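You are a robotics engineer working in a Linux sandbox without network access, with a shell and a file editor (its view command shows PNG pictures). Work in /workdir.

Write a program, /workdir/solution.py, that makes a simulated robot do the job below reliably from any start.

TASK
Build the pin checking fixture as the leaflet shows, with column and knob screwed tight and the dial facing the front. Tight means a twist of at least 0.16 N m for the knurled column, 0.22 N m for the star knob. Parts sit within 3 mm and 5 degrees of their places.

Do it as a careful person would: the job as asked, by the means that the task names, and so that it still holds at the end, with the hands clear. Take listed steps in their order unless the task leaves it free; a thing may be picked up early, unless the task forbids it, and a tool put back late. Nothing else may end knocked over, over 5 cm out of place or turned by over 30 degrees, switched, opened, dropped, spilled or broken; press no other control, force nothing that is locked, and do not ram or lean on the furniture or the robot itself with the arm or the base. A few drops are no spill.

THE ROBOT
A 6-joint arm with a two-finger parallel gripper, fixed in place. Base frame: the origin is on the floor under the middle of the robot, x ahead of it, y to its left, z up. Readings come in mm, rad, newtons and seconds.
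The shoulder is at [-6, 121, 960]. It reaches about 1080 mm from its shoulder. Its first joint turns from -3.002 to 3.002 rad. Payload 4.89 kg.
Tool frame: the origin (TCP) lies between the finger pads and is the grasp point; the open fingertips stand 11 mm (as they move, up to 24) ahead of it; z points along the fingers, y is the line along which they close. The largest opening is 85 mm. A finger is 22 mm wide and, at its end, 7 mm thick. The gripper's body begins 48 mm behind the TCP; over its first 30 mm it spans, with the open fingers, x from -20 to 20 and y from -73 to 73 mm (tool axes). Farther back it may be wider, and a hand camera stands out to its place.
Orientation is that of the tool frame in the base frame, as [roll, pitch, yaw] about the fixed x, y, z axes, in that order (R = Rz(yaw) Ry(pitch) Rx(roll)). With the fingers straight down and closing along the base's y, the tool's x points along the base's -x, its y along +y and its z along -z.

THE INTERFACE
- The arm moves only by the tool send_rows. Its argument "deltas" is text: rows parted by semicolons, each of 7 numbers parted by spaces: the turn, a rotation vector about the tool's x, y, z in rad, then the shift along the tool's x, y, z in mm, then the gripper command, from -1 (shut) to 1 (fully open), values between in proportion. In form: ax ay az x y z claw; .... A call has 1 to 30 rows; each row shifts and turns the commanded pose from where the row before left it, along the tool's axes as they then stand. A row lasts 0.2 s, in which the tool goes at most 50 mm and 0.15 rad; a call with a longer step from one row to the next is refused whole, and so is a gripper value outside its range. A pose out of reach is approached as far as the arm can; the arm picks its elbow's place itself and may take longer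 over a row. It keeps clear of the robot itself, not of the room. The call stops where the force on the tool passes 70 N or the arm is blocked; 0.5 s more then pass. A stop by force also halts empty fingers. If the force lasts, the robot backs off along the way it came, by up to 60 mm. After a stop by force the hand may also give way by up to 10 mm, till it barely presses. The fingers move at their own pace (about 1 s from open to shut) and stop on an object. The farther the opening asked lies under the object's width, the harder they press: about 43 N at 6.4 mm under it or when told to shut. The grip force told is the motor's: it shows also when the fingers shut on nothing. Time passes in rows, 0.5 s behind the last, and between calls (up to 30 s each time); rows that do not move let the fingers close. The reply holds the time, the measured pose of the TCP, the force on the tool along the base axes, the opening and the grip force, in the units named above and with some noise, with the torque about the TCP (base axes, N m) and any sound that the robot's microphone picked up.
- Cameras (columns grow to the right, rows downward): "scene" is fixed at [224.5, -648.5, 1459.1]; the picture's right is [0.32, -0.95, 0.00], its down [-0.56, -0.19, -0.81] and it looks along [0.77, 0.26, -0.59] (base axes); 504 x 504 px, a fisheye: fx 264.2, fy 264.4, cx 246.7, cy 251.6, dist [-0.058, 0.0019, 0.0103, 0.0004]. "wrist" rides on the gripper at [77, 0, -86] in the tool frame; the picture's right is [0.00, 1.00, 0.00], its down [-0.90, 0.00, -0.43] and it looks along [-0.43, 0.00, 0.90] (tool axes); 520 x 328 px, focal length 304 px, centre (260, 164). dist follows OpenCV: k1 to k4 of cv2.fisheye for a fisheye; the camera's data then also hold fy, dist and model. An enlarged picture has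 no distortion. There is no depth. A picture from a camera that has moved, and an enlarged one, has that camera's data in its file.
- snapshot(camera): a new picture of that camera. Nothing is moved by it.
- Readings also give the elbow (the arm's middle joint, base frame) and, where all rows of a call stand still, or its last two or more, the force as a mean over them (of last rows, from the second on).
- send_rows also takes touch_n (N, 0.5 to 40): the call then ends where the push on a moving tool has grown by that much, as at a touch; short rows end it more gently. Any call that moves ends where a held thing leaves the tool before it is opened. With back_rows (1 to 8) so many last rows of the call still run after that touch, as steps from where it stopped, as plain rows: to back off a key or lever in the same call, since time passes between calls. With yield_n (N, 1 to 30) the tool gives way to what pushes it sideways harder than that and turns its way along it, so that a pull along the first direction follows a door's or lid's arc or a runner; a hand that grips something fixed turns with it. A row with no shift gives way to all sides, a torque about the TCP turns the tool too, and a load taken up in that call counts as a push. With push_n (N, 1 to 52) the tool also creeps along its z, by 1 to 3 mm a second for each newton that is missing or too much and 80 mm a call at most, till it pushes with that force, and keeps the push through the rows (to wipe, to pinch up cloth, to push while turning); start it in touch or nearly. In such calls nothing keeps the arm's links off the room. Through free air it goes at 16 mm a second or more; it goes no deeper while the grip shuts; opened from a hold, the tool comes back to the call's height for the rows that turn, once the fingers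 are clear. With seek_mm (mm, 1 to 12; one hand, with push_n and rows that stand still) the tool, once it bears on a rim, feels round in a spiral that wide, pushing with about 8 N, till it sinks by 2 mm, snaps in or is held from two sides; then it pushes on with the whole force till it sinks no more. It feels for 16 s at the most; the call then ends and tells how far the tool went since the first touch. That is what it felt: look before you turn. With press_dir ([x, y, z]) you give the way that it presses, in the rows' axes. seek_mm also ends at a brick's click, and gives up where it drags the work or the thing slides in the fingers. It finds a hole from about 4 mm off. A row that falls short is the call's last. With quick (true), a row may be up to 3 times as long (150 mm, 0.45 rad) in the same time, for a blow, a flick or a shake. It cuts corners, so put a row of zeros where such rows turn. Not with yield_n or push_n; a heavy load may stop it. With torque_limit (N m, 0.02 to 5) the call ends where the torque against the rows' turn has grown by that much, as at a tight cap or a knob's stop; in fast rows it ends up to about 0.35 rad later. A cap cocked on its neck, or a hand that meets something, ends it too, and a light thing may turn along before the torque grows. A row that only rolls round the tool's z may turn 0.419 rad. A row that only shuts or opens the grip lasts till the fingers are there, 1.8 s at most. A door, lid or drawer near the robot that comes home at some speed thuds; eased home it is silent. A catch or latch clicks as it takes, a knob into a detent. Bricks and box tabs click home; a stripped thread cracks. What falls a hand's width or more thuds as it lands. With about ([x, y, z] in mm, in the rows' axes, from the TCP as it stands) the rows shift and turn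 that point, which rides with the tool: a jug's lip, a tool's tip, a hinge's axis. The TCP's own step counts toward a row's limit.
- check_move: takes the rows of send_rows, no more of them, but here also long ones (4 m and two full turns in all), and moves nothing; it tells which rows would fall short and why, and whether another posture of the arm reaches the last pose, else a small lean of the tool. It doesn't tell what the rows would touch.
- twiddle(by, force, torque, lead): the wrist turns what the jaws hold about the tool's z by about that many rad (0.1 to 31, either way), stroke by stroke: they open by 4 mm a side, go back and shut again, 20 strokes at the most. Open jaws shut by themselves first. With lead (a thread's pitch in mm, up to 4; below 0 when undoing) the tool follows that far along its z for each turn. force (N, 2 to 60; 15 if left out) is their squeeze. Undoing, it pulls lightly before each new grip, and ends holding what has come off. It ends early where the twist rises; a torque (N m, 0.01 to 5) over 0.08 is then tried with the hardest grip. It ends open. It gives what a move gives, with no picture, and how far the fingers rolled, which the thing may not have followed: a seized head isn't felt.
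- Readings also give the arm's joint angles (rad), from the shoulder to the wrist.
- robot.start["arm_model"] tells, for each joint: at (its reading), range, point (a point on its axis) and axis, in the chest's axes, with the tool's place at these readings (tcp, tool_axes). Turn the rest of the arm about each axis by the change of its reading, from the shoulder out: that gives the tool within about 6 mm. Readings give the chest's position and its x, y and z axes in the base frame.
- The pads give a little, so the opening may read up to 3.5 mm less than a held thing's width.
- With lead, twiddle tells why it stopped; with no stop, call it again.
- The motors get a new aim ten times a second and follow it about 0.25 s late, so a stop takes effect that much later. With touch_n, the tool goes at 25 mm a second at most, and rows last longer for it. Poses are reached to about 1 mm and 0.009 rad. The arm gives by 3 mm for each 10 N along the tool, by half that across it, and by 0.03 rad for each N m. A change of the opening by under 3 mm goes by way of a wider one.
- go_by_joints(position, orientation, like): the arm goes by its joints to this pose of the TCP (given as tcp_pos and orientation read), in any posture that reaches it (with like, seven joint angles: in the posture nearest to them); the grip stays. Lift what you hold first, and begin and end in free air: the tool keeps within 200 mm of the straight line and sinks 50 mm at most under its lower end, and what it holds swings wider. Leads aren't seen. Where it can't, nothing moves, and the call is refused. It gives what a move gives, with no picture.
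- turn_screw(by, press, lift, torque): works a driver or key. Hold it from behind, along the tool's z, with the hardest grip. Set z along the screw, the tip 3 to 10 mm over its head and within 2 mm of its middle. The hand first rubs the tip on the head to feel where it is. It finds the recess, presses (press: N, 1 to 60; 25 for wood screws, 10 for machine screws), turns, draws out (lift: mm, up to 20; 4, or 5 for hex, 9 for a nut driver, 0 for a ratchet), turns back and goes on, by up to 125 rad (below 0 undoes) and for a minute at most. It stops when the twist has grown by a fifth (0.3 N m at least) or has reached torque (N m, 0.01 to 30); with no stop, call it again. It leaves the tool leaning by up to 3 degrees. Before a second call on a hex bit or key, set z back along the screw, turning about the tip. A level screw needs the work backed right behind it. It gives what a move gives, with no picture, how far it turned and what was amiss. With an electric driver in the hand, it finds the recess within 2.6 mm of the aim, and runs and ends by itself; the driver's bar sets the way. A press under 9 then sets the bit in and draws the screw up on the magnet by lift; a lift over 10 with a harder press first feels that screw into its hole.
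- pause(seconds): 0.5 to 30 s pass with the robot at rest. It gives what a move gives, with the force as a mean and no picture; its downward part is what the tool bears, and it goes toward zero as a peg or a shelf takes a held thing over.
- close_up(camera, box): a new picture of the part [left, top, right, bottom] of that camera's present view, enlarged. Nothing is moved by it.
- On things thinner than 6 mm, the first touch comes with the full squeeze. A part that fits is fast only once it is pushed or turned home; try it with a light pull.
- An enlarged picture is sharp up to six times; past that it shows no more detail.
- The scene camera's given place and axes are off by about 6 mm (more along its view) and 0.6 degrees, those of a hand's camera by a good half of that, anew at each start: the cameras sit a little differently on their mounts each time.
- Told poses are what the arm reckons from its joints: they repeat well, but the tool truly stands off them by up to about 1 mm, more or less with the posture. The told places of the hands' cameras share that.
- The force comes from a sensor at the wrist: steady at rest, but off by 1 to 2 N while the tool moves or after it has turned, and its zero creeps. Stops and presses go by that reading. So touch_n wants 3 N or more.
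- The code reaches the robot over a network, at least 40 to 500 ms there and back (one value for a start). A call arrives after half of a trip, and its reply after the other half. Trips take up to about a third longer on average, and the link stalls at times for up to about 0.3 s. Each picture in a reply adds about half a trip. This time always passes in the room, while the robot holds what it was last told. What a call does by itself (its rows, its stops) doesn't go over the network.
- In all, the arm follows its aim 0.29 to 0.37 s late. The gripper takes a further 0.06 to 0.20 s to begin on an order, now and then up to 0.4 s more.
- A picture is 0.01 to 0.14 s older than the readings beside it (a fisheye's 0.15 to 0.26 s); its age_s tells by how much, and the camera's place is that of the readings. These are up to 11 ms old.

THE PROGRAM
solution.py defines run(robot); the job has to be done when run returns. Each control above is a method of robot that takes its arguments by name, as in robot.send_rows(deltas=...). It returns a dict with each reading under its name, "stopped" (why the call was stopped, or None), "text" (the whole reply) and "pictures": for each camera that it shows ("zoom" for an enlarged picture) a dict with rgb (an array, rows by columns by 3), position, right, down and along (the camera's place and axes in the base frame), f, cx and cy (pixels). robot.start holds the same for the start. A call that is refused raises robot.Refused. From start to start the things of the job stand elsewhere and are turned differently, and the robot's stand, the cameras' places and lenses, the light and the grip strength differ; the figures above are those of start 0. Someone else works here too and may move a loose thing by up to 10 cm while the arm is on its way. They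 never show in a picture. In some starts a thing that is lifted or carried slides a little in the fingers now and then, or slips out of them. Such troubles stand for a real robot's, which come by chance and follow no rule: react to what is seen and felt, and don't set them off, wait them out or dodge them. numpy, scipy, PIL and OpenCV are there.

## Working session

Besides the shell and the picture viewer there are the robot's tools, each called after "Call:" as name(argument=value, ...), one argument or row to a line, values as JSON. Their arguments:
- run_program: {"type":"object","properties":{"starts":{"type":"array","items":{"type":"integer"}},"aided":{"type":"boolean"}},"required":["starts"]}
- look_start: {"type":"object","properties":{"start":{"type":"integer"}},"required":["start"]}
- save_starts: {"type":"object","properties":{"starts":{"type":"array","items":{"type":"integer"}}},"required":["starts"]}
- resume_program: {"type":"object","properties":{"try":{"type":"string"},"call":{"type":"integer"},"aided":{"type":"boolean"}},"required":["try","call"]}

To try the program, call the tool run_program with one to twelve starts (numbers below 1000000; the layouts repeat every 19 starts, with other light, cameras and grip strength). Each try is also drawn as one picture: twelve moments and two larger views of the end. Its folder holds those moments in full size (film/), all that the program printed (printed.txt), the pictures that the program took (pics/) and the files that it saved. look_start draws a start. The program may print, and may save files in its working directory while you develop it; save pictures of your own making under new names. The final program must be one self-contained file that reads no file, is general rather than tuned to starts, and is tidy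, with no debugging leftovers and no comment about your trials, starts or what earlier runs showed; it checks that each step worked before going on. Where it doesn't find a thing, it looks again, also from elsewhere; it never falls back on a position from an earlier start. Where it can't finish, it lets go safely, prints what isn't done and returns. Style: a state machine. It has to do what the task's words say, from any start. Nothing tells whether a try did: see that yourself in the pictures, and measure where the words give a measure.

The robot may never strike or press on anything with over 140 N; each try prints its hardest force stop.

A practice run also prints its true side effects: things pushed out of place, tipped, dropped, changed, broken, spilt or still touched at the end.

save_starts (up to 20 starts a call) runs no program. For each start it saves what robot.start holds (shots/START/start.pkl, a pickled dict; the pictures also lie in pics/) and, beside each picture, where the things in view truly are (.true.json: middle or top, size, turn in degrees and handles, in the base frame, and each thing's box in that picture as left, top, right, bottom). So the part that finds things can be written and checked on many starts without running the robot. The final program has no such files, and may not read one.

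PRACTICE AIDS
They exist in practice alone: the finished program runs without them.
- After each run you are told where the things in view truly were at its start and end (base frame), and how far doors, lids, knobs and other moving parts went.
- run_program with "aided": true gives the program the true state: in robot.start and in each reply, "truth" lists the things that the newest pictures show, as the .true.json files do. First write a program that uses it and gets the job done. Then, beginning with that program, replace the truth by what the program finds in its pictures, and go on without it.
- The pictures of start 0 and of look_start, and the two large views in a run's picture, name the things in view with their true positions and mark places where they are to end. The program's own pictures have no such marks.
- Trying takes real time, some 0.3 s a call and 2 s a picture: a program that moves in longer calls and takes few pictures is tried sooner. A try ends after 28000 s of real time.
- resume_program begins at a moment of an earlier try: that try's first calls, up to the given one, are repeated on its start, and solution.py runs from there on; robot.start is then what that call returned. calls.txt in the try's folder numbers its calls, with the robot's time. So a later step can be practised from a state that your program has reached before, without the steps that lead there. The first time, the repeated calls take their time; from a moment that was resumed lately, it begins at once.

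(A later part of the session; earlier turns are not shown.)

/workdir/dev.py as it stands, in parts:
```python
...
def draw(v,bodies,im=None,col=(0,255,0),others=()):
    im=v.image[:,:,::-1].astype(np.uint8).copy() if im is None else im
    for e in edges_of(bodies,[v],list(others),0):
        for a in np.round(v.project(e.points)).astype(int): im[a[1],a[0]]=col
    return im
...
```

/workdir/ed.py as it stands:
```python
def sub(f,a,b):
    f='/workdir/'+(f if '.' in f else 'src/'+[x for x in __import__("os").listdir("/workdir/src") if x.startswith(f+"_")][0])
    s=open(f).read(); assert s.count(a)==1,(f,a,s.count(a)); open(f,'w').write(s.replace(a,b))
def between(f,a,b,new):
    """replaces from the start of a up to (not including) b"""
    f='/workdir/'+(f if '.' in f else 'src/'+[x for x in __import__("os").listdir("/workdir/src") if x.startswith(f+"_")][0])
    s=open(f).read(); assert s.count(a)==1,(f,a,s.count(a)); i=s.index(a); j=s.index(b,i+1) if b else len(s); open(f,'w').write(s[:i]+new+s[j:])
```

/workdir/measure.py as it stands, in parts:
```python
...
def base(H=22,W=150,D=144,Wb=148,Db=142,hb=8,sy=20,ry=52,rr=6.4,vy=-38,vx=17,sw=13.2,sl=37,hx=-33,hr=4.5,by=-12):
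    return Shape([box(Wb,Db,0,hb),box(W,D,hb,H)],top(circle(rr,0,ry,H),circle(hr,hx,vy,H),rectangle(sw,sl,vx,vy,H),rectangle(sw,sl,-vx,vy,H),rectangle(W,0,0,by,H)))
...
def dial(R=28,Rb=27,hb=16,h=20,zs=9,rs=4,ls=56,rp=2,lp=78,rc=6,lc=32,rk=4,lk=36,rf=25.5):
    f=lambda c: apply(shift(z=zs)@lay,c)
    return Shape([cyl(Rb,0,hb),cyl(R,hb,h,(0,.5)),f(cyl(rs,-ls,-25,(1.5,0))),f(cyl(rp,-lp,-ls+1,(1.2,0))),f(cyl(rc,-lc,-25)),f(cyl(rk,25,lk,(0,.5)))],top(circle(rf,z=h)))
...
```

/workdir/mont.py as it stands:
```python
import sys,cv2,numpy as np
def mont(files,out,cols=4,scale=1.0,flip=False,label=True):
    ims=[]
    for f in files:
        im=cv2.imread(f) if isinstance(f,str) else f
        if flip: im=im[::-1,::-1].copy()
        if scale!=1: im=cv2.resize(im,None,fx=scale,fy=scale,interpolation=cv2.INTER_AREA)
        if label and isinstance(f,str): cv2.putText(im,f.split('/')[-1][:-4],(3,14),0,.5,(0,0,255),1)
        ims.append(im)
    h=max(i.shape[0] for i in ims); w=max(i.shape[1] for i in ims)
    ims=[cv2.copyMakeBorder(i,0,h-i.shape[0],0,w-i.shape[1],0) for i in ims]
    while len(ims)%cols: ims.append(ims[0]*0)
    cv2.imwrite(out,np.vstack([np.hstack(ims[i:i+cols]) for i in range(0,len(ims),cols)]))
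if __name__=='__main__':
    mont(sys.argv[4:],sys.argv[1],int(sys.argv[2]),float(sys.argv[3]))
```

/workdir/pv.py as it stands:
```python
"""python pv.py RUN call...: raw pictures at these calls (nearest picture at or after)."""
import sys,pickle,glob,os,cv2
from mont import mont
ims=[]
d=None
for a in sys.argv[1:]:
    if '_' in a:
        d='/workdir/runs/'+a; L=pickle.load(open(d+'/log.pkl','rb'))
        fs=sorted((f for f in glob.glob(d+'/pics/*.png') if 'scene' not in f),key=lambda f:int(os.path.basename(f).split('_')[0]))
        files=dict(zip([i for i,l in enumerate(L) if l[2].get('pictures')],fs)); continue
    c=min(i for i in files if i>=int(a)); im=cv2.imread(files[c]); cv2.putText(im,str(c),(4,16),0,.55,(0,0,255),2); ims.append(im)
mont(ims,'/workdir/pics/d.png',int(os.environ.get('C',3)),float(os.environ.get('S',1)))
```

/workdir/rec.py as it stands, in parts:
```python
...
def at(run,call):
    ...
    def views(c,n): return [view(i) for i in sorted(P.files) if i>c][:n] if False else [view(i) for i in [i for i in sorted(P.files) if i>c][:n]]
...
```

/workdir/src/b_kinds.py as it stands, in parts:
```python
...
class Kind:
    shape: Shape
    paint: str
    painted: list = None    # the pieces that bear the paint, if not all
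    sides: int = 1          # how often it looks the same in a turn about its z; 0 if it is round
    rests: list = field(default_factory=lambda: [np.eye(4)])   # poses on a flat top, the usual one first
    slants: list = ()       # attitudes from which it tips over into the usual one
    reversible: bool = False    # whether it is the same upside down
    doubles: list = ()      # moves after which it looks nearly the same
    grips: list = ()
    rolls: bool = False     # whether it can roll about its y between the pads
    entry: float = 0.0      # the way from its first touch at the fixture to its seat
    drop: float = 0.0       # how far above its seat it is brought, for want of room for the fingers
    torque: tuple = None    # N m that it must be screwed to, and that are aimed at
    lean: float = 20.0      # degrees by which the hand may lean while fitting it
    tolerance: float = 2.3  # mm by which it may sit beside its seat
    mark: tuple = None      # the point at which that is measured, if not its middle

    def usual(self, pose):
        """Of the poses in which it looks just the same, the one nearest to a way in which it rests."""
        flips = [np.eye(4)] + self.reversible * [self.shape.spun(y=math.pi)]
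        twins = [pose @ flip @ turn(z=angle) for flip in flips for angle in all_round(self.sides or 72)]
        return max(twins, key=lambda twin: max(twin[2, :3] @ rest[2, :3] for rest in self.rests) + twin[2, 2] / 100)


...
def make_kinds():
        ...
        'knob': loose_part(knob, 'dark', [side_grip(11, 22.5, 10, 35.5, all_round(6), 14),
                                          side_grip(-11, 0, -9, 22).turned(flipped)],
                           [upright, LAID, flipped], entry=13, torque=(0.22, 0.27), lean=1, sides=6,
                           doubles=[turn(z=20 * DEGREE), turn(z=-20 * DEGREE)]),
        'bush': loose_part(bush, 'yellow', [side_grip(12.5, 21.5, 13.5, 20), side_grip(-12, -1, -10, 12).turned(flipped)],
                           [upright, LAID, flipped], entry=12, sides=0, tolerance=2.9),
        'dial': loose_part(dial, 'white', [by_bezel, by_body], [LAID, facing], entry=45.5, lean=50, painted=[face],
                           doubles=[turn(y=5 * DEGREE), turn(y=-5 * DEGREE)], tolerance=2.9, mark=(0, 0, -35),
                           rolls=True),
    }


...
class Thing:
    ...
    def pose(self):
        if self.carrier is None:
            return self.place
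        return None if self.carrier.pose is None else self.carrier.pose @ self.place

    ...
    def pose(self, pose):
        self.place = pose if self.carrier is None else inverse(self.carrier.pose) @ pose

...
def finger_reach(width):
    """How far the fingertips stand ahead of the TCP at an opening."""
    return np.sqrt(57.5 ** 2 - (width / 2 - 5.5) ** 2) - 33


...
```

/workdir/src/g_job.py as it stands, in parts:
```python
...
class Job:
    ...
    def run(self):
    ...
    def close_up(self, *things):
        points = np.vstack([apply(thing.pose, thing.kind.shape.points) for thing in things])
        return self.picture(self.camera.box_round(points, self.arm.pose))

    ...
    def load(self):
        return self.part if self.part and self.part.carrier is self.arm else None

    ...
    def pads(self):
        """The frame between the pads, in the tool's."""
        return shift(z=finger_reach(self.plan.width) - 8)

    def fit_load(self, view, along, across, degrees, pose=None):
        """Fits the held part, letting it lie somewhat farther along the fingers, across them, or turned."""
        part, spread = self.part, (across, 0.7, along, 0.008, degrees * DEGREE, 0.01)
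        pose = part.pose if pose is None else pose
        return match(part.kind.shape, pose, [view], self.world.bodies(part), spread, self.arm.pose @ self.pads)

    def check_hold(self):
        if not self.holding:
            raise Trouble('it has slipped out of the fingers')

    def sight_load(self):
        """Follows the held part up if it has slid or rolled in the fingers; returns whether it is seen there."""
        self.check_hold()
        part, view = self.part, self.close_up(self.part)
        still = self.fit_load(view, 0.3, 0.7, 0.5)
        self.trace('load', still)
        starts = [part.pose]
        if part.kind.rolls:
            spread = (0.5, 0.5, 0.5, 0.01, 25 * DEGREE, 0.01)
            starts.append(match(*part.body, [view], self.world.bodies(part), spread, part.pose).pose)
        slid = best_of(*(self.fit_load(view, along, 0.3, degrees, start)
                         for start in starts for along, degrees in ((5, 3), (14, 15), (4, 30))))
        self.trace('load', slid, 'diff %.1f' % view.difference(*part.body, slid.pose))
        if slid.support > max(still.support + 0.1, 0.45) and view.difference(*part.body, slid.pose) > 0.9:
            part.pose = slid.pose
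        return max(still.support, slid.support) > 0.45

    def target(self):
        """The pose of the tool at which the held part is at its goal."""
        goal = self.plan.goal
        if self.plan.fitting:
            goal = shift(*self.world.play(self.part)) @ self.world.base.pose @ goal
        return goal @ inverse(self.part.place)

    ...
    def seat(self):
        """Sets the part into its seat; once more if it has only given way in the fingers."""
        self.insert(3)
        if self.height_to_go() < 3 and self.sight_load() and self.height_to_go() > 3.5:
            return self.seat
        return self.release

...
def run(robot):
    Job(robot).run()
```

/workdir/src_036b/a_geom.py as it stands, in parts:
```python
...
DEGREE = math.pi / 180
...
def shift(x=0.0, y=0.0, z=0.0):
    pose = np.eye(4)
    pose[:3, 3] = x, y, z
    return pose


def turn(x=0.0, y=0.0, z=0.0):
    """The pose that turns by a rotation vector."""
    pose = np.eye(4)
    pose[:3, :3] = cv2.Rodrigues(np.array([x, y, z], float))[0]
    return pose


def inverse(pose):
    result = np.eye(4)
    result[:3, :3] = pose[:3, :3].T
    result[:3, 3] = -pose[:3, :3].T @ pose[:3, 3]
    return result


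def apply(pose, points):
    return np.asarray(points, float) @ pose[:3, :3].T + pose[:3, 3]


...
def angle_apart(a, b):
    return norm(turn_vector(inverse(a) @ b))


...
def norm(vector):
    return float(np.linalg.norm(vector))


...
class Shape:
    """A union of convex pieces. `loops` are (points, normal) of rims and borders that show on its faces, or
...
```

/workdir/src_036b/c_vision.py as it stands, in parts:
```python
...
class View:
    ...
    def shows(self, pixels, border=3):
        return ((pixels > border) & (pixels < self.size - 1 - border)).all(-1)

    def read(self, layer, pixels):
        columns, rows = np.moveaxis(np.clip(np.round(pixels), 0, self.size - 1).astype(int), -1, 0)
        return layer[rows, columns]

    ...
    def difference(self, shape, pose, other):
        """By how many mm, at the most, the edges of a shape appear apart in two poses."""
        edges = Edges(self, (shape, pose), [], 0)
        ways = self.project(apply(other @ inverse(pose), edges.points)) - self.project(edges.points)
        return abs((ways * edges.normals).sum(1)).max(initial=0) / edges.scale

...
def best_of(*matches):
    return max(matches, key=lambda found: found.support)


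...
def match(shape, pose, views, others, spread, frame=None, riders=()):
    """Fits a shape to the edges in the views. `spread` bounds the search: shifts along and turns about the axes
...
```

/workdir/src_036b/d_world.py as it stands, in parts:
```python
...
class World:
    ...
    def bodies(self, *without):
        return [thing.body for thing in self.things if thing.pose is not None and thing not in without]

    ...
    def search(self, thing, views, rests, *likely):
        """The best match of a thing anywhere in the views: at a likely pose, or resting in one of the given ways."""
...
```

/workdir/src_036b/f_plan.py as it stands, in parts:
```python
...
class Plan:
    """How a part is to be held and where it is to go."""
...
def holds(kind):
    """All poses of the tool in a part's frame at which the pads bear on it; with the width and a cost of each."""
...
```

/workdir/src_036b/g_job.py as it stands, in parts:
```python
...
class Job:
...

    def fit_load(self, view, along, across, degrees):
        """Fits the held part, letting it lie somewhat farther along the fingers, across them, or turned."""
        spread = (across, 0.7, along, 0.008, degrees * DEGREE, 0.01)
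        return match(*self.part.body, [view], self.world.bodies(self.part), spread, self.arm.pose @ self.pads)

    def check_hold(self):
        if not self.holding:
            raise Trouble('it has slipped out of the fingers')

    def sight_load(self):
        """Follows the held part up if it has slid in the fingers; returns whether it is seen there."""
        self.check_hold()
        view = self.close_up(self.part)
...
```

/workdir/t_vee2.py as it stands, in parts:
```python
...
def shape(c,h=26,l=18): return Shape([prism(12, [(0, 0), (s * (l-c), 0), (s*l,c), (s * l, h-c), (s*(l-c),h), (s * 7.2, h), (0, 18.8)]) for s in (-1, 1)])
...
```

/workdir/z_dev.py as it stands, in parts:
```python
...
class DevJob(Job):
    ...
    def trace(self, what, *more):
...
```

```bash
cd /workdir && cat > t_roll.py <<'E'
"""sight_load on recorded dial pictures with the believed hold perturbed; errors at the stem's tip"""
from rec import *
import re
from multiprocessing import Pool
def setup(run):
    tr=open(f'runs/{run}/trace.txt').read()
    m=re.search(r'>> carry dial gauge call (\d+)',tr); g=re.search(r'>> grip dial gauge call (\d+)',tr)
    if not m: return
    c=int(m.group(1)); job,views,truth=at(run,int(g.group(1))); w=job.world; L=job.robot.all
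    pl=re.findall(r'plan dial gauge FIT w (\d+) .* tips \[(.*?)\] goal \[(.*?)\]',tr[:m.start()])[-1]
    k=next(j for j in range(c+1,len(L)) if L[j][0]=='close_up'); v=views(k-1,1)[0]
    job.part=th=w.named['dial gauge']
    # the hold, from where the tool stands over the seat
    goal=w.base.pose@th.seat@turn(z=float(pl[2].split()[-1])*DEGREE); H,W,_=holds(th.kind); tips=np.array(pl[1].split(),float)
    want=shift(z=th.kind.entry+16)@goal
    i=min(range(len(H)),key=lambda i:norm(apply(H[i],[0,0,finger_reach(W[i])])-tips)*3+angle_apart(want@H[i],job.arm.pose)/DEGREE+abs(W[i]-int(pl[0])))
    job.plan=Plan(H[i],W[i],0,inverse(w.base.pose)@goal,True)
    job.close_up=lambda *a:v; th.carrier=job.arm; th.place=inverse(H[i]); return job,th,v
def one(run):
    r=setup(run)
    if not r: return run+' skipped'
    job,th,v=r; T=[]; job.trace=lambda *a:T.append(a[1]); p0=th.place; tip=lambda p:apply(job.arm.pose@p,[0,0,-77])
    job.sight_load(); ref=th.place; s=job.fit_load(v,.3,.7,.5).support
    out=['%s s=%.2f/%.2f mv %.1f |'%(run[4:],T[0].support,T[1].support,norm((tip(ref)-tip(p0))[:2]))]
    for roll,pitch,slide in((3,0,0),(-5,0,0),(10,0,0),(-18,0,0),(8,6,0),(-8,0,6),(6,-8,-5),(0,8,0),(0,0,7)):
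        th.place=job.pads@shift(z=slide)@turn(y=pitch*DEGREE)@inverse(job.pads)@ref@turn(y=roll*DEGREE); ok=job.sight_load()
        out.append('%4.1f%s(%+.2f %4.1f)'%(norm((tip(th.place)-tip(ref))[:2]),'' if ok else '!',T[-1].support-T[-2].support,norm((apply(T[-1].pose,[0,0,-77])-tip(ref))[:2])))
    return ' '.join(out)
if __name__=='__main__':
    with Pool(2) as p:
        for r in p.imap(one,sys.argv[1:]): print(r,flush=True)
E
OMP_NUM_THREADS=1 python t_roll.py $(cd runs; ls -d 039_* 036_*)
```

```text
start110 s=0.80/0.80 mv 0.0 |  4.0(+0.01  4.0)  6.7(+0.08  6.8) 13.4(+0.04 13.6) 23.8(+0.01 23.8) 10.6(+0.38 10.6) 14.9(+0.44 14.9)  9.1(+0.33  9.1) 10.9(+0.58 10.9)  5.3(+0.43  5.3)
start111 s=0.78/0.80 mv 0.0 |  4.0(+0.00  0.6)  6.7(+0.05  6.6) 13.4(+0.04 12.4) 23.8(-0.04 23.4) 11.1(+0.38 11.1) 42.4(+0.46 42.4)  7.7(+0.40  7.7)  0.3(+0.35  0.3) 16.1(+0.53 16.1)
start112 s=1.00/1.00 mv 0.0 |  0.8(+0.13  0.8)  6.7(+0.04  8.3) 13.4(+0.00 13.4) 23.8(+0.01 25.5) 13.2(+0.07 13.4)  1.0(+0.56  1.0)  0.7(+0.54  0.7) 10.0(+0.09  0.8)  0.8(+0.61  0.8)
start113 s=0.99/0.99 mv 0.0 |  1.1(+0.15  1.1)  1.1(+0.18  1.1) 13.4(+0.01 13.4) 23.8(+0.04 25.8) 13.2(+0.09 13.4)  1.3(+0.69  1.3)  3.4(+0.58  3.4) 10.4(+0.09  0.8)  1.4(+0.58  1.4)
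start114 s=0.96/0.98 mv 0.0 |  4.0(+0.10  1.3)  6.7(+0.05  5.0) 13.4(+0.02 13.8) 23.8(+0.02 25.4)  1.2(+0.37  1.2)  1.5(+0.61  1.5)  1.5(+0.53  1.5)  1.3(+0.37  1.3)  1.3(+0.61  1.3)
start115 s=0.97/0.97 mv 0.0 |  1.3(+0.15  1.3)  6.7(+0.04 10.6) 13.4(+0.05 16.6) 23.8(+0.01 23.6) 10.9(+0.34 10.9)  1.3(+0.54  1.3)  1.9(+0.51  1.9)  1.3(+0.30  1.3)  1.0(+0.46  1.0)
036_start116 skipped
start117 s=0.98/0.97 mv 0.0 |  1.9(+0.13  1.9)  1.9(+0.14  1.9) 13.4(+0.05 11.6) 23.8(+0.04 20.5) 11.1(+0.34 11.1)  2.3(+0.60  2.3) 12.0(+0.44 12.0)  1.9(+0.41  1.9)  1.9(+0.55  1.9)
start118 s=0.90/0.98 mv 0.0 |  0.9(+0.30  0.9)  1.0(+0.22  1.0)  0.9(+0.34  0.9)  1.0(+0.63  1.0)  0.9(+0.46  0.9) 10.6(+0.48 10.6) 15.1(+0.18 15.1)  0.9(+0.43  0.9)  0.8(+0.48  0.8)
036_start119 skipped
start128 s=0.80/0.83 mv 0.0 |  4.0(+0.04  4.3)  6.7(+0.04  6.4) 13.4(+0.02 13.7) 23.8(+0.04 23.6) 13.5(+0.28 13.5) 10.4(+0.49 10.4)  8.7(+0.21  8.7) 23.3(+0.47 23.3)  1.3(+0.38  1.3)
start147 s=0.87/0.87 mv 0.0 |  4.0(+0.02 29.7)  6.7(-0.07  7.3) 13.4(+0.00  2.1) 23.8(-0.02 24.9) 13.0(+0.10 34.6) 11.3(+0.47 11.3)  8.3(+0.36  8.3) 13.6(+0.40 13.6) 20.2(+0.53 20.2)
start1000 s=0.96/0.96 mv 0.0 |  0.1(+0.16  0.1)  0.1(+0.17  0.1) 13.4(-0.01 12.7) 23.8(+0.01 20.2) 13.2(+0.06 12.8)  0.0(+0.68  0.0)  0.2(+0.61  0.2) 10.4(+0.07  0.6)  0.1(+0.57  0.1)
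start1019 s=0.95/0.97 mv 0.0 |  0.9(+0.16  0.9)  6.7(+0.03  5.3) 13.4(+0.04 14.2) 23.8(+0.01 23.8) 13.2(+0.04 14.5)  0.9(+0.63  0.9)  1.1(+0.56  1.1) 10.4(+0.09  0.9)  0.9(+0.54  0.9)
start1076 s=0.99/0.99 mv 0.0 |  0.4(+0.12  0.4)  0.4(+0.12  0.4) 13.4(+0.02 12.6) 23.8(+0.01 23.6) 13.2(+0.03 12.6)  0.5(+0.58  0.5)  0.7(+0.58  0.7)  0.4(+0.11  0.4)  0.6(+0.54  0.6)
start1095 s=0.99/0.99 mv 0.0 |  4.0(+0.01  4.2)  0.3(+0.14  0.3) 13.4(+0.01 13.3) 23.8(+0.01 25.7) 13.2(+0.02 13.0)  0.2(+0.58  0.2)  0.5(+0.59  0.5) 10.4(+0.08  0.4)  0.1(+0.51  0.1)
start1152 s=0.98/0.98 mv 0.0 |  0.6(+0.16  0.6)  0.6(+0.19  0.6)  0.6(+0.14  0.6)  0.6(+0.23  0.6)  0.7(+0.19  0.7) 10.9(+0.36 10.9)  8.0(+0.41  8.0)  0.7(+0.11  0.7)  1.0(+0.44  1.0)
start119 s=0.93/1.00 mv 0.0 |  1.5(+0.18  1.5)  1.5(+0.20  1.5) 13.4(+0.04 13.7) 23.8(+0.02 20.6)  1.2(+0.46  1.2)  1.3(+0.55  1.3) 15.9(+0.39 15.9)  1.5(+0.36  1.5)  1.4(+0.66  1.4)
start1266 s=0.78/0.80 mv 0.0 |  4.0(+0.06  6.3)  6.7(+0.02  7.8) 13.4(+0.08 11.5) 23.8(+0.01 24.1) 13.2(+0.07 11.7) 11.6(+0.67 11.6) 11.1(+0.54 11.1) 10.4(+0.05  3.0) 11.7(+0.67 11.7)
start1304 s=0.96/0.97 mv 0.0 |  0.3(+0.19  0.3)  0.3(+0.18  0.3) 13.4(+0.00 13.7) 23.8(+0.02 25.3) 13.2(+0.09  9.4)  0.3(+0.61  0.3)  0.3(+0.54  0.3)  0.2(+0.12  0.2)  0.4(+0.50  0.4)
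```

```bash
cd /workdir && python - <<'E'
import glob,re,pickle,os
n=0
for d in sorted(glob.glob('runs/0[23]*')):
    if d<'runs/024' or not os.path.exists(d+'/trace.txt') or not os.path.exists(d+'/log.pkl'): continue
    tr=open(d+'/trace.txt').read(); L=None
    for m in re.finditer(r'>> carry dial gauge call (\d+).*\n((?:   .*\n)*)>> seat',tr):
        L=L or pickle.load(open(d+'/log.pkl','rb')); c=int(m.group(1))
        k=next(j for j in range(c+1,len(L)) if L[j][0]=='close_up')
        T=[t for j in (k-1,k) for t in L[j][2].get('truth') or [] if t['name']=='dial gauge']
        if not T: continue
        n+=1; ld=re.findall(r'load (.*)',m.group(2))
        s=[float(re.match(r's=(\S+)',x).group(1)) for x in ld]
        if T[-1]['tilt']>1 or s[-1]-s[0]>0.04: print(d[5:],k,'tilt',T[-1]['tilt'],s,ld[-1][18:])
print(n)
E
```

```text
027_start17 422 tilt 0 [0.95, 0.99]  0.11  0.01  0.21 -0.16 -1.09  0.15]
027_start26 471 tilt 7 [0.84, 0.85] -0.    0.03 -0.17 -0.02 -0.74  0.01]
027_start9 412 tilt 2 [0.87, 0.87]  0.04 -0.39 -0.43  0.01 -1.19  0.02]
028_start41 659 tilt 149 [0.82, 0.84]  0.09  0.28 -0.73 -0.02 -0.51 -0.05]
029_start57 595 tilt 3 [0.62, 0.72] -0.3   0.26 -1.77 -0.    0.23 -0.03]
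029_start60 687 tilt 3 [0.57, 0.61] -0.29 -0.24  0.67  0.01 -2.04 -0.01]
029_start62 607 tilt 0 [0.93, 0.98]  0.05  0.1  -0.66 -0.04 -0.59  0.07]
029_start71 711 tilt 5 [0.62, 0.74]  0.15  0.25  1.79 -0.11  0.44  0.12]
032_start78 440 tilt 5 [0.8, 0.95]  0.02 -0.05  0.97  0.51  3.52 -0.46]
032_start83 443 tilt 180 [0.84, 0.85] -0.09  0.09 -0.46  0.05 -1.03 -0.01]
032_start86 443 tilt 2 [0.82, 0.83]  0.12  0.04  0.2  -0.11  1.64  0.16]
033_start89 559 tilt 4 [0.85, 0.97]  0.16  0.17  1.25 -0.05  4.1   0.08] diff 2.7
033_start91 457 tilt 4 [0.78, 0.86]  0.18 -0.33  1.89  0.05  3.69 -0.06] diff 3.3
036_start110 600 tilt 0 [0.74, 0.8]  0.18 -0.09 -0.07 -0.1  -0.73  0.13] diff 0.6
036_start115 484 tilt 0 [0.92, 0.98] -0.25  0.17  0.36 -0.05 -1.43 -0.02] diff 1.1
036_start118 493 tilt 1 [0.92, 0.98] -0.05 -0.03  0.87 -0.23 -0.73  0.11] diff 1.2
039_start119 431 tilt 0 [0.95, 1.0] -0.03  0.24 -0.1   0.09 -1.03 -0.08] diff 0.7
039_start1266 455 tilt 9 [0.77, 0.77] -0.28 -0.14 -0.82  0.02 -4.87 -0.03] diff 3.6
73
```

```bash
cd /workdir && python - <<'E'
import pickle
L=pickle.load(open('runs/039_start1266/log.pkl','rb'))
print([t for t in L[455][2].get('truth') or L[454][2]['truth'] if 'dial' in t['name']])
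E
C=3 S=1 python pv.py 027_start26 471 032_start78 440 033_start89 559 033_start91 457 029_start71 711 036_start111 440
```

```text
[{'name': 'dial gauge', 'centre': [526.0, 201.0, 911.0], 'size': [56.0, 20.0, 114.0], 'yaw': -17.0, 'tilt': 9, 'foot_top_z': [850.0, 971.0]}]
```

View /workdir/pics/d.png

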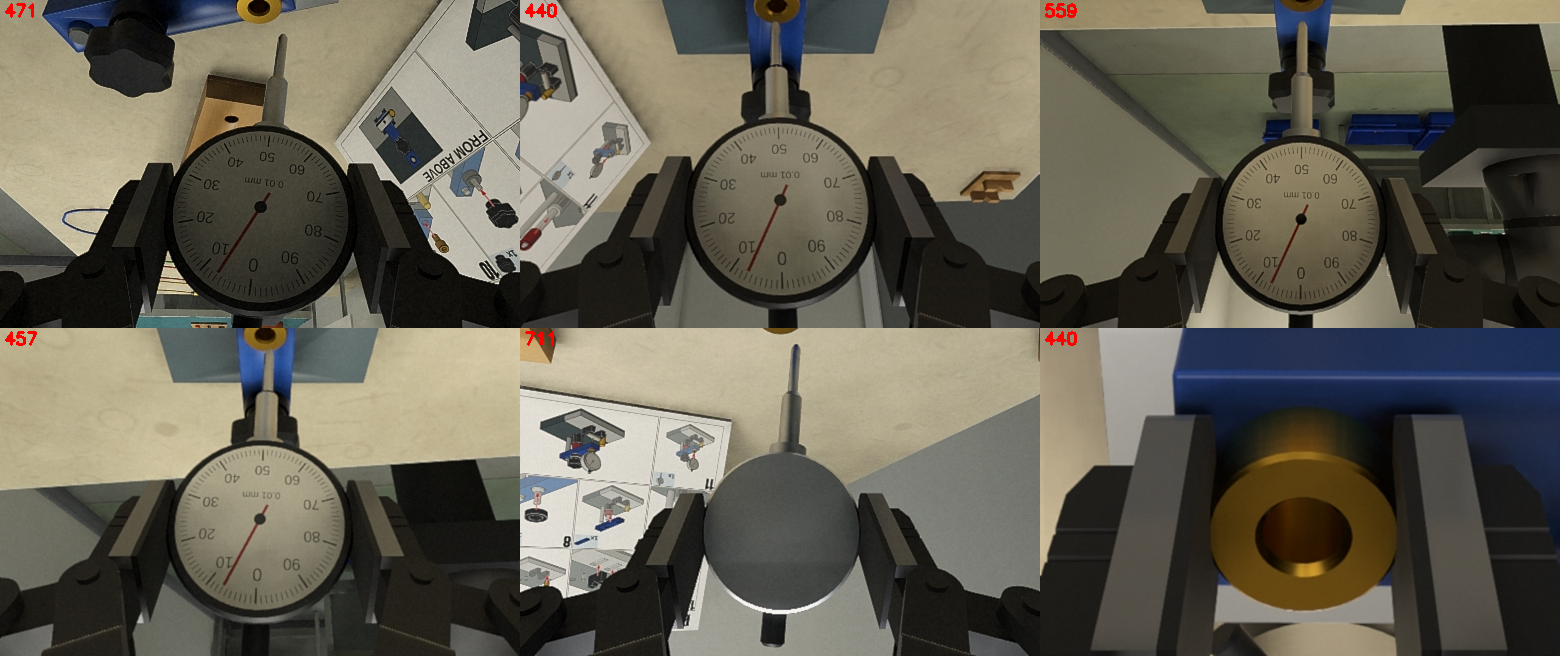

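```bash
cd /workdir && python - <<'E'
from ed import sub, between
sub('src/b_kinds.py',"""    rolls: bool = False     # whether it can roll about its y between the pads
""","""    stem: Shape = None      # its slender end, which shows small turns that its round body hides
""")
sub('src/b_kinds.py',"rolls=True),","stem=Shape(dial.pieces[2:5])),")
between('src/g_job.py','    def fit_load(','    def check_hold','''    def fit_load(self, view, along, across, degrees):
        """Fits the held part, letting it lie somewhat farther along the fingers, across them, or turned."""
        spread = (across, 0.7, along, 0.008, degrees * DEGREE, 0.01)
        return match(*self.part.body, [view], self.world.bodies(self.part), spread, self.arm.pose @ self.pads)

    def fit_stem(self, view, tipped, rolled):
        """Fits the held part by its stem alone, letting it tip and roll between the pads by some degrees."""
        part, spread = self.part, (0.3, 0.3, 0.3, tipped * DEGREE, rolled * DEGREE, 0)
        body = Shape(part.kind.shape.pieces[:2]), part.pose
        return match(part.kind.stem, part.pose, [view], self.world.bodies(part) + [body], spread, part.pose)

''')
between('src/g_job.py','    def sight_load(','    def target(','''    def sight_load(self):
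        """Follows the held part up if it has slid or turned in the fingers; returns whether it is seen there."""
        self.check_hold()
        part, view = self.part, self.close_up(self.part)
        still = self.fit_load(view, 0.3, 0.7, 0.5)
        self.trace('load', still)
        slid = best_of(*(self.fit_load(view, along, 0.3, degrees) for along, degrees in ((5, 3), (14, 15), (4, 30))))
        self.trace('load', slid, 'diff %.1f' % view.difference(*part.body, slid.pose))
        if slid.support > max(still.support + 0.1, 0.45) and view.difference(*part.body, slid.pose) > 0.9:
            part.pose = slid.pose
        if part.kind.stem:
            straight = self.fit_stem(view, 0.5, 0.3)
            turned = best_of(*(self.fit_stem(view, tipped, rolled) for tipped, rolled in ((5, 3), (10, 10), (10, 22))))
            self.trace('load', straight)
            self.trace('load', turned)
            if turned.support > max(straight.support + 0.1, 0.5):
                part.pose = turned.pose
        return max(still.support, slid.support) > 0.45

''')
E
sed -i 's/T\[0\].support,T\[1\].support/T[2].support,T[3].support/' t_roll.py
sed -i 's/if not m: return$/if not m or not os.path.exists(f"runs\/{run}\/states.pkl"): return/' t_roll.py
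OMP_NUM_THREADS=1 python t_roll.py $(cd runs; ls -d 039_* 036_*) 027_start26 032_start78 033_start89 033_start91
```

```text
start110 s=0.00/0.00 mv 0.0 |  4.0(+0.00  4.0)  6.7(+0.00  6.7) 13.4(+0.00 13.4) 23.8(+0.00 23.8) 10.6(+0.00 10.6) 10.8(+0.00 10.8)  7.8(+0.00  7.8)  0.0(+0.00  0.0)  0.0(+0.00  0.0)
start111 s=0.00/0.00 mv 0.0 |  4.0(+0.00  4.0)  6.7(+0.00  6.7) 13.4(+0.00 13.4) 23.8(+0.00 23.8) 11.1(+0.00 11.1) 10.7(+0.00 10.7)  7.7(+0.00  7.7)  0.3(+0.00  0.3)  0.8(+0.00  0.8)
start112 s=0.97/0.95 mv 0.0 |  3.0(+0.46  3.0)  3.0(+0.55  3.0)  3.2(+0.30  3.2) 23.8(+0.07  8.5)  3.2(+0.48  3.2)  2.9(+0.64  2.9)  2.8(+0.58  2.8) 10.0(+0.04 10.9)  0.8(+0.00  0.7)
start113 s=0.95/0.97 mv 0.0 |  1.0(+0.71  1.0)  1.1(+0.82  1.1)  0.9(+0.61  0.9) 23.8(+0.25 13.0)  3.4(+0.54  3.4)  0.6(+0.74  0.6)  0.7(+0.74  0.7)  4.8(+0.10  4.8)  1.4(+0.00  1.0)
start114 s=0.87/0.93 mv 0.0 |  1.7(+0.47  1.7)  1.8(+0.75  1.8)  1.6(+0.58  1.6) 23.8(+0.24 18.2)  2.5(+0.65  2.5)  2.5(+0.47  2.5)  2.8(+0.66  2.8)  1.7(+0.00  0.9)  1.6(+0.00  1.0)
start115 s=0.97/0.97 mv 0.0 |  0.3(+0.70  0.3)  0.3(+0.75  0.3)  0.3(+0.69  0.3) 23.8(+0.11 13.6)  3.7(+0.53  3.7)  3.8(+0.58  3.8)  0.5(+0.84  0.5)  1.3(+0.03  0.7)  1.3(+0.01  0.7)
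036_start116 skipped
start117 s=0.83/0.96 mv 1.9 |  0.0(+0.58  0.0)  3.0(+0.63  3.0)  2.7(+0.64  2.7) 23.8(+0.14 13.0)  3.6(+0.44  3.6)  3.5(+0.67  3.5)  3.4(+0.61  3.4)  0.2(+0.03  0.3)  0.2(+0.01  0.3)
start118 s=0.78/0.88 mv 0.0 |  0.9(+0.67  0.9)  1.6(+0.64  1.6)  6.0(+0.38  6.0) 23.8(+0.24 14.7)  2.9(+0.47  2.9)  3.2(+0.52  3.2)  0.7(+0.67  0.7)  0.8(+0.00  0.9)  0.8(+0.00  0.9)
036_start119 skipped
start128 s=0.00/0.00 mv 0.0 |  4.0(+0.00  4.0)  6.7(+0.00  6.7) 13.4(+0.00 13.4) 23.8(+0.00 23.8) 10.9(+0.00 10.9) 10.4(+0.00 10.4)  8.7(+0.00  8.7)  1.2(+0.00  1.2)  1.3(+0.00  1.3)
start147 s=0.00/0.00 mv 0.0 |  4.0(+0.00  4.0)  6.7(+0.00  6.7) 13.4(+0.00 13.4) 23.8(+0.00 23.8) 13.0(+0.00 13.0) 11.3(+0.00 11.3)  8.3(+0.00  8.3)  4.1(+0.00  4.1)  1.2(+0.00  1.2)
start1000 s=0.97/0.97 mv 0.0 |  0.2(+0.75  0.2)  0.2(+0.79  0.2)  0.2(+0.54  0.2) 23.8(+0.25 14.8)  7.4(+0.47  7.4)  0.2(+0.87  0.2)  0.9(+0.51  0.9) 10.4(+0.06  5.2)  0.1(+0.02  0.2)
start1019 s=0.94/0.96 mv 0.0 |  1.6(+0.67  1.6)  6.3(+0.51  6.3)  6.4(+0.45  6.4) 23.8(+0.05 20.1)  8.5(+0.48  8.5)  7.2(+0.44  7.2)  6.1(+0.59  6.1) 10.4(+0.01 14.6)  0.9(+0.00  1.4)
start1076 s=0.98/0.98 mv 0.0 |  0.4(+0.55  0.4)  2.2(+0.55  2.2)  2.3(+0.45  2.3) 23.8(+0.30 14.6)  3.3(+0.47  3.3)  0.5(+0.64  0.5)  3.4(+0.46  3.4)  0.4(+0.00  0.6)  0.3(+0.01  0.4)
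start1095 s=0.88/0.89 mv 0.0 |  0.7(+0.49  0.7)  0.7(+0.58  0.7)  0.7(+0.52  0.7) 23.8(+0.15 16.5)  0.1(+0.61  0.1)  0.2(+0.72  0.2)  0.3(+0.59  0.3)  0.3(+0.28  0.3)  0.1(+0.02  0.4)
start1152 s=0.86/0.92 mv 0.0 |  1.8(+0.56  1.8)  1.8(+0.70  1.8)  1.8(+0.44  1.8) 23.8(+0.30 17.8)  1.3(+0.52  1.3)  4.2(+0.54  4.2)  2.1(+0.60  2.1)  1.0(+0.14  1.0)  1.0(-0.00  1.0)
start119 s=0.96/0.81 mv 0.0 |  5.4(+0.39  5.4)  5.5(+0.60  5.5)  5.7(+0.53  5.7) 15.4(+0.41 15.4)  5.7(+0.63  5.7)  5.5(+0.40  5.5)  5.5(+0.63  5.5)  1.5(+0.01  0.8)  1.4(+0.01  0.9)
start1266 s=0.10/0.83 mv 12.0 |  2.3(+0.61  2.3)  2.3(+0.63  2.3)  2.3(+0.72  2.3) 24.1(+0.03 24.5)  3.1(+0.70  3.1)  2.2(+0.83  2.2)  1.8(+0.72  1.8)  3.3(+0.28  3.3)  2.4(-0.01  2.2)
start1304 s=0.97/0.97 mv 0.0 |  0.6(+0.82  0.6)  2.6(+0.68  2.6)  2.7(+0.53  2.7) 23.8(+0.21 13.0) 12.0(+0.47 12.0)  0.5(+0.82  0.5)  4.3(+0.50  4.3)  0.2(+0.00  0.4)  0.2(+0.00  0.4)
start26 s=0.17/0.99 mv 9.6 |  0.0(+0.78  0.0)  0.0(+0.86  0.0)  0.3(+0.83  0.3) 24.1(+0.12 35.6)  0.3(+0.82  0.3)  0.3(+0.75  0.3)  0.0(+0.82  0.0)  0.8(-0.01  0.1)  0.3(+0.03  0.2)
start78 s=0.86/0.92 mv 3.4 |  6.9(+0.54  6.9)  7.3(+0.59  7.3)  7.3(+0.49  7.3) 23.8(+0.24  8.8)  1.7(+0.75  1.7)  7.1(+0.50  7.1)  6.9(+0.68  6.9)  0.4(-0.03  7.1)  0.6(-0.03  7.1)
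start89 s=0.78/0.83 mv 0.0 |  5.9(+0.51  5.9)  6.1(+0.63  6.1)  6.1(+0.42  6.1) 23.8(+0.33 13.1)  5.4(+0.60  5.4)  1.0(+0.58  1.0)  4.0(+0.71  4.0)  4.5(+0.00  4.4)  4.8(+0.00  4.8)
start91 s=0.31/0.86 mv 10.3 |  1.3(+0.37  1.3)  1.1(+0.55  1.1)  1.4(+0.59  1.4) 24.6(+0.36 12.4)  1.1(+0.63  1.1)  0.1(+0.42  0.1)  0.2(+0.52  0.2)  5.0(-0.05  1.1)  3.9(+0.06  1.2)
```

```bash
cd /workdir && cat > dbg20.py <<'E'
from t_roll import *
ims=[]
for run in sys.argv[1:]:
    job,th,v=setup(run); im=draw(v,[th.body]); cv2.putText(im,run,(4,16),0,.55,(0,0,255),2); ims.append(im)
    print(run,v.call,re.findall(r'plan dial gauge FIT.*',open(f'runs/{run}/trace.txt').read()))
mont(ims,'pics/d.png',3,1)
E
OMP_NUM_THREADS=1 python dbg20.py 036_start110 036_start111 036_start128 036_start147 036_start112 039_start1019
```

```text
036_start110 600 ['plan dial gauge FIT w 56 open 72 lean pick 45 tips [ 2.2  1.  -8.2] goal [  0. -38. 129.   0.   0.   0.]']
036_start111 467 ['plan dial gauge FIT w 56 open 64 lean pick 45 tips [  3.7  -4.7 -13.7] goal [  0. -38. 129.   0.   0.   0.]']
036_start128 447 ['plan dial gauge FIT w 56 open 72 lean pick 45 tips [-2.2  1.  -8.2] goal [  0. -38. 129.   0.   0.   0.]']
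036_start147 447 ['plan dial gauge FIT w 56 open 72 lean pick 45 tips [-2.2  1.  -8.2] goal [ -0. -38. 129.   0.   0.   0.]']
036_start112 557 ['plan dial gauge FIT w 56 open 72 lean pick 45 tips [-0.   1.  -8.5] goal [  0. -38. 129.   0.   0.   0.]', 'plan dial gauge FIT w 56 open 72 lean pick 45 tips [-2.2  1.  -8.2] goal [  0. -38. 129.   0.   0.   0.]']
039_start1019 425 ['plan dial gauge FIT w 56 open 72 lean pick 45 tips [-0.   1.  -8.5] goal [  0. -38. 129.   0.   0.   0.]']
```

View /workdir/pics/d.png

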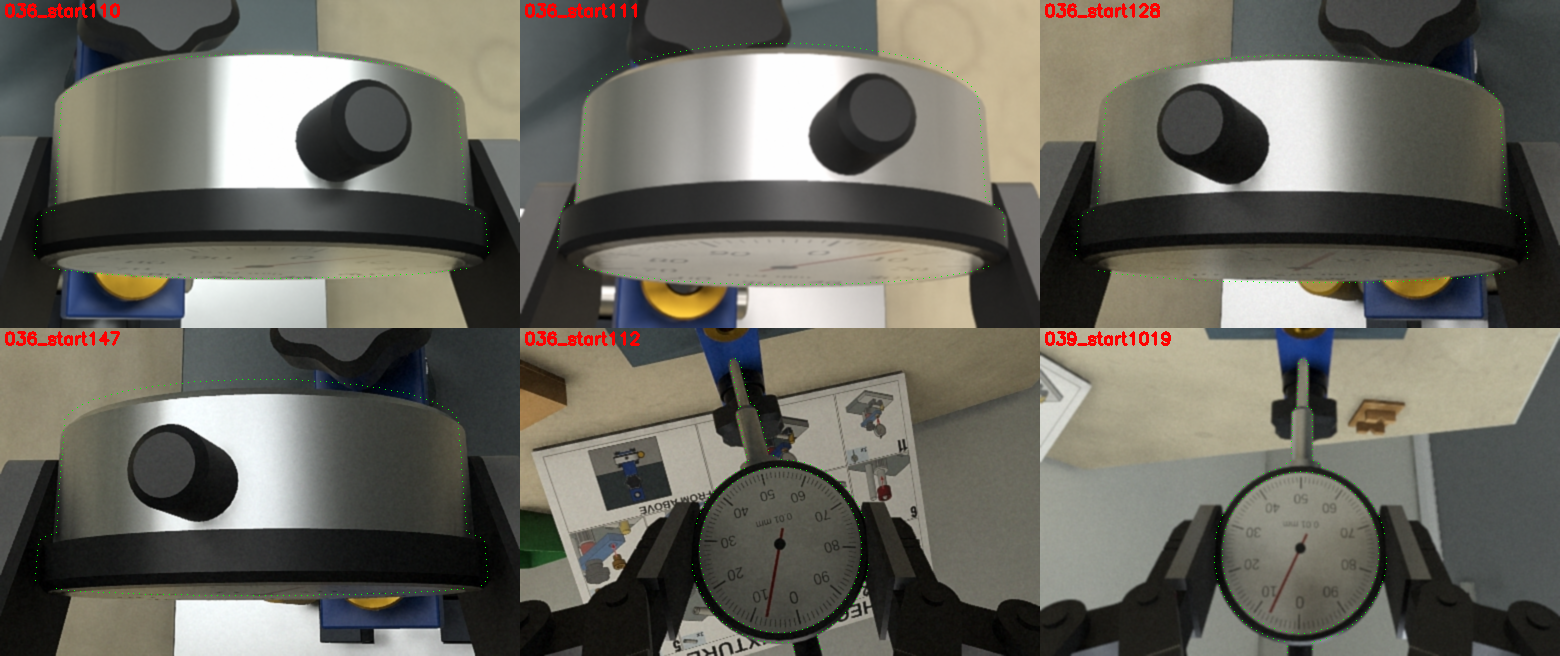

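```bash
cd /workdir && python - <<'E'
from ed import sub, between
sub('src/b_kinds.py',"""    stem: Shape = None      # its slender end, which shows small turns that its round body hides
""","""    stem: tuple = None      # the shapes of its stem and of its body, if that is round and can roll between the pads
""")
sub('src/b_kinds.py',"stem=Shape(dial.pieces[2:5])),","stem=(Shape(dial.pieces[2:]), Shape(dial.pieces[:2]))),")
between('src/g_job.py','    def fit_stem(','    def check_hold','')
between('src/g_job.py','    def sight_load(','    def target(','''    def follow_slide(self, view):
        """Notes it if the held part has slid in the fingers; returns how well it is seen."""
        part = self.part
        still = self.fit_load(view, 0.3, 0.7, 0.5)
        self.trace('load', still)
        slid = best_of(*(self.fit_load(view, along, 0.3, degrees) for along, degrees in ((5, 3), (14, 15), (4, 30))))
        self.trace('load', slid, 'diff %.1f' % view.difference(*part.body, slid.pose))
        margin = np.clip((1 - still.support) / 2, 0.04, 0.1)
        if slid.support > max(still.support + margin, 0.45) and view.difference(*part.body, slid.pose) > 0.9:
            part.pose = slid.pose
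        return max(still.support, slid.support)

    def follow_roll(self, view):
        """Notes it if the held part has rolled between the pads, which only its stem shows."""
        part = self.part
        stem, body = part.kind.stem
        others = self.world.bodies(part) + [(body, part.pose)]
        still, *rolled = (match(stem, part.pose @ turn(y=degrees * DEGREE), [view], others,
                                (0.2, 0.2, 0.2, 0, within * DEGREE, 0), part.pose)
                          for degrees, within in [(0, 0.3)] + [(degrees, 3) for degrees in range(-20, 21, 5)])
        self.trace('load', still)
        self.trace('load', best_of(*rolled))
        if best_of(*rolled).support > max(still.support + 0.2, 0.45):
            part.pose = best_of(*rolled).pose

    def sight_load(self):
        """Follows the held part up if it has moved in the fingers; returns whether it is seen there."""
        self.check_hold()
        view = self.close_up(self.part)
        if self.part.kind.stem:
            self.follow_roll(view)
            self.follow_slide(view)
            self.follow_roll(view)
        return self.follow_slide(view) > 0.45

''')
E
sed -i 's/T\[2\].support,T\[3\].support/T[0].support,T[1].support/' t_roll.py
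python - <<'E'
s=open('/workdir/t_roll.py').read()
s=s.replace("out.append('%4.1f%s(%+.2f %4.1f)'%(norm((tip(th.place)-tip(ref))[:2]),'' if ok else '!',T[-1].support-T[-2].support,norm((apply(T[-1].pose,[0,0,-77])-tip(ref))[:2])))","out.append('%4.1f%s(%.2f)'%(norm((tip(th.place)-tip(ref))[:2]),'' if ok else '!',T[-2].support))")
open('/workdir/t_roll.py','w').write(s)
E
time OMP_NUM_THREADS=1 python t_roll.py $(cd runs; ls -d 039_* 036_*) 027_start26 032_start78 033_start89 033_start91
```

```text
start110 s=0.62/0.70 mv 0.0 |  1.1(0.84)  1.0(0.84)  1.0(0.84)  1.2(0.84)  0.6(0.80)  0.9(0.84)  1.1(0.79)  0.0(0.80)  0.0(0.80)
start111 s=0.72/0.67 mv 0.0 |  1.4(0.78)  1.2(0.78)  1.2(0.78)  1.1(0.78) 11.1(0.81)  0.8(0.79)  0.8(0.79)  0.3(0.80)  0.8(0.81)
start112 s=0.98/0.98 mv 0.0 |  0.7(1.00)  0.7(1.00)  0.7(1.00)  0.7(1.00)  0.9(1.00)  0.8(1.00)  0.6(1.00)  0.8(1.00)  0.9(1.00)
start113 s=0.93/0.93 mv 0.0 |  0.1(0.99)  0.0(0.99)  0.0(0.99)  0.1(0.99)  1.5(0.98)  1.2(0.99)  0.9(0.99) 10.4(0.90)  1.4(0.99)
start114 s=0.89/0.83 mv 0.0 |  0.2(0.96)  0.2(0.96)  0.2(0.96)  0.2(0.96)  0.8(0.96)  1.6(0.97)  1.3(0.98)  1.7(0.97)  1.6(0.97)
start115 s=1.00/1.00 mv 0.0 |  0.3(0.98)  0.3(0.98)  0.3(0.98)  0.3(0.98)  1.4(0.97)  1.3(0.97)  2.2(0.98)  1.3(0.97)  1.3(0.97)
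036_start116 skipped
start117 s=0.88/0.85 mv 0.0 |  0.0(0.98)  0.0(0.98)  0.0(0.98)  0.0(0.98)  1.2(0.97)  1.8(0.97)  2.0(0.98)  1.9(0.98)  1.9(0.98)
start118 s=0.79/0.77 mv 0.8 |  0.1(0.98)  0.2(0.98)  0.2(0.98)  0.1(0.98)  0.2(0.98)  0.2(0.98)  0.1(0.92)  0.1(0.98)  0.1(0.98)
036_start119 skipped
start128 s=0.88/0.92 mv 0.0 |  0.3(0.81)  0.5(0.82)  0.4(0.81)  0.5(0.82)  0.4(0.82)  0.4(0.81)  0.6(0.81)  1.2(0.76)  1.3(0.79)
start147 s=0.35/0.54 mv 0.0 |  4.0(0.84)  6.7(0.88)  2.2(0.86) 23.8(0.85) 13.0(0.74)  5.0(0.81)  2.7(0.82)  4.1(0.73)  1.2(0.81)
start1000 s=0.96/0.96 mv 0.0 |  0.0(0.96)  0.0(0.96)  0.0(0.96)  0.0(0.96)  0.1(0.96)  0.2(0.96)  0.4(0.96)  0.6(0.97)  0.1(0.96)
start1019 s=0.93/0.93 mv 0.0 |  0.1(0.95)  0.1(0.95)  0.1(0.95)  0.2(0.95)  0.8(0.97)  0.8(0.97)  1.1(0.97)  1.0(0.97)  0.9(0.97)
start1076 s=1.00/1.00 mv 0.0 |  0.3(0.99)  0.3(0.99)  0.3(0.99)  0.3(0.99)  0.5(0.99)  0.5(0.99)  0.7(1.00)  0.4(0.99)  0.4(0.99)
start1095 s=0.85/0.83 mv 0.0 |  0.0(0.99)  0.1(0.99)  0.1(0.99)  0.1(0.99)  0.2(0.99)  0.1(0.99)  0.9(0.96)  0.2(0.99)  0.1(0.99)
start1152 s=0.84/0.84 mv 0.0 |  0.5(0.98)  0.5(0.98)  0.5(0.98)  0.5(0.98)  3.5(0.94)  0.9(0.94)  8.7(0.76) 10.4(0.87)  1.0(0.95)
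start119 s=0.98/0.98 mv 0.0 |  0.1(0.93)  0.1(0.93)  0.1(0.93)  0.1(0.93)  1.5(1.00)  1.8(0.99)  1.2(0.94)  1.5(1.00)  1.4(1.00)
start1266 s=0.09/0.98 mv 11.6 |  0.0(0.98)  0.0(0.97)  0.0(0.97)  0.1(0.98)  7.7(0.91)  0.7(0.97)  1.5(0.95)  1.1(0.97)  0.9(0.97)
start1304 s=0.92/0.86 mv 0.0 |  0.2(0.96)  0.3(0.96)  0.3(0.96)  0.2(0.96)  0.4(0.97)  0.4(0.97)  0.6(0.97)  0.2(0.97)  0.2(0.97)
start26 s=0.17/0.94 mv 9.6 |  0.0(0.98)  0.0(0.98)  0.0(0.98)  0.0(0.98)  1.0(0.99)  0.3(0.98)  0.7(0.98)  1.2(0.99)  0.1(0.98)
start78 s=0.45/0.82 mv 3.2 |  0.1(0.97)  0.0(0.97)  0.0(0.97)  0.1(0.97)  1.9(0.98)  0.7(0.97)  1.7(0.97)  2.1(0.98)  0.7(0.97)
start89 s=0.80/0.78 mv 4.5 |  0.0(0.96)  0.0(0.96)  0.0(0.96)  0.0(0.96)  0.0(0.96)  0.2(0.96)  0.7(0.95)  0.0(0.96)  0.0(0.96)
start91 s=0.26/0.61 mv 4.6 |  0.1(0.94)  0.2(0.94)  0.2(0.94)  0.1(0.94)  0.8(0.96)  0.8(0.95)  2.7(0.87)  0.8(0.95)  0.7(0.96)
real	1m36.424s
user	3m4.035s
sys	0m2.755s
```

```bash
cd /workdir && python - <<'E'
import glob,re,pickle,os,sys,numpy as np
n=0
for d in sorted(glob.glob('runs/03*')):
    if not os.path.exists(d+'/trace.txt'): continue
    lines=open(d+'/trace.txt').read().split('\n')
    for i,l in enumerate(lines[:-1]):
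        if l.startswith('>> '): head=l
        a=re.match(r'   load s=(\S+) seen=\S+ \[(.*)\]$',l); b=re.match(r'   load s=(\S+) seen=\S+ \[(.*)\] diff (\S+)',lines[i+1])
        if a and b:
            n+=1; s0,s1=float(a.group(1)),float(b.group(1))
            if s0+np.clip((1-s0)/2,.04,.1)-0.011<s1<=s0+.1 and float(b.group(3))>=.9:
                nxt=next((x for x in lines[i:] if 'IN-HAND' in x),'')
                print(d[5:],head[3:-7],s0,s1,b.group(2),b.group(3),nxt[30:])
print(n)
E
```

```text
033_start109 seat left vee block call  0.92 0.98  -4.25   0.08   1.11   0.04 -12.44  -0.02 1.8 [ 0.16 -0.66 -0.43] tilt 2.1
033_start91 seat dial gauge call 458 0.92 0.96 -0.02 -0.28  2.92  0.01 -0.86  0.03 3.4 [2.81 0.78 0.89] tilt 0.4
033_start98 seat guide rod call 21 0.91 0.95  1.44  0.14 -0.07  0.01  1.29 -0.   1.0 [ 0.97  0.49 -0.24] tilt 0.3
036_start111 seat left vee block call 4 0.88 0.93 -2.68  0.33  0.77  0.03 -7.75 -0.05 1.1 [-0.16 -0.29  0.21] tilt 1.0
036_start112 seat height sleeve call 37 0.92 0.96  0.06 -0.19  1.51 -0.02  0.28 -0.   1.2 [-0.29  0.05  1.71] tilt 0.3
036_start112 seat dial gauge call 558 0.93 0.97 -0.13 -0.25 -0.5   0.01 -1.7  -0.04 1.3 [-1.18 -0.45  0.6 ] tilt 0.4
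036_start115 carry dial gauge call 479 0.92 0.98 -0.25  0.17  0.36 -0.05 -1.43 -0.02 1.1 [-0.67 -0.05 -0.08] tilt 0.7
036_start115 seat dial gauge call 485 0.9 0.95 -0.21  0.15  0.32 -0.02 -1.5   0.01 1.2 [-0.67 -0.05 -0.08] tilt 0.7
036_start116 seat right vee block call 8 0.92 0.98 -2.08  0.49  0.24  0.01 -6.17  0.04 0.9 [ 0.39 -0.03 -0.17] tilt 0.6
036_start118 carry dial gauge call 489 0.92 0.98 -0.05 -0.03  0.87 -0.23 -0.73  0.11 1.2 [-0.33  0.12  1.87] tilt 0.4
036_start118 seat dial gauge call 494 0.95 0.98 -0.03 -0.04  0.87 -0.08 -0.67  0.02 1.2 [-0.33  0.12  1.87] tilt 0.4
038_start116 carry dial gauge call 155 0.93 0.97  0.1   0.27 -1.04  0.21 -0.7  -0.08 1.2 [-0.18  0.03 -0.12] tilt 0.7
038_start116 seat dial gauge call 160 0.91 0.97  0.12  0.27 -1.02  0.15 -0.61 -0.05 1.1 [-0.18  0.03 -0.12] tilt 0.7
039_start1019 carry guide rod call 20 0.91 0.98 -1.43 -0.16 -0.74  0.07 -1.25 -0.   1.3 [ 0.59 -0.01 -0.9 ] tilt 0.8
039_start1076 carry right vee block call 7 0.91 0.97  1.31  0.16  0.29  0.    3.86 -0.01 0.9 [0.83 0.21 0.96] tilt 0.3
039_start1076 seat right vee block call 8 0.94 1.0 -0.03  0.33  1.12  0.02 -0.08  0.06 0.9 [0.83 0.21 0.96] tilt 0.3
039_start1095 seat right vee block call 8 0.9 0.97 -3.24  0.27  1.08  0.02 -9.96 -0.03 1.1 [ 0.15  0.02 -0.13] tilt 0.7
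039_start1152 seat right vee block call 8 0.95 1.0  -5.33  -0.13   1.16  -0.02 -15.8    0.01 2.6 [ 0.52 -0.15 -0.22] tilt 0.3
039_start1266 seat guide rod call 24 0.93 1.0 -1.9  -0.14 -0.69 -0.04 -1.7  -0.   1.6 [ 0.   -0.35 -0.  ] tilt 0.3
712
```

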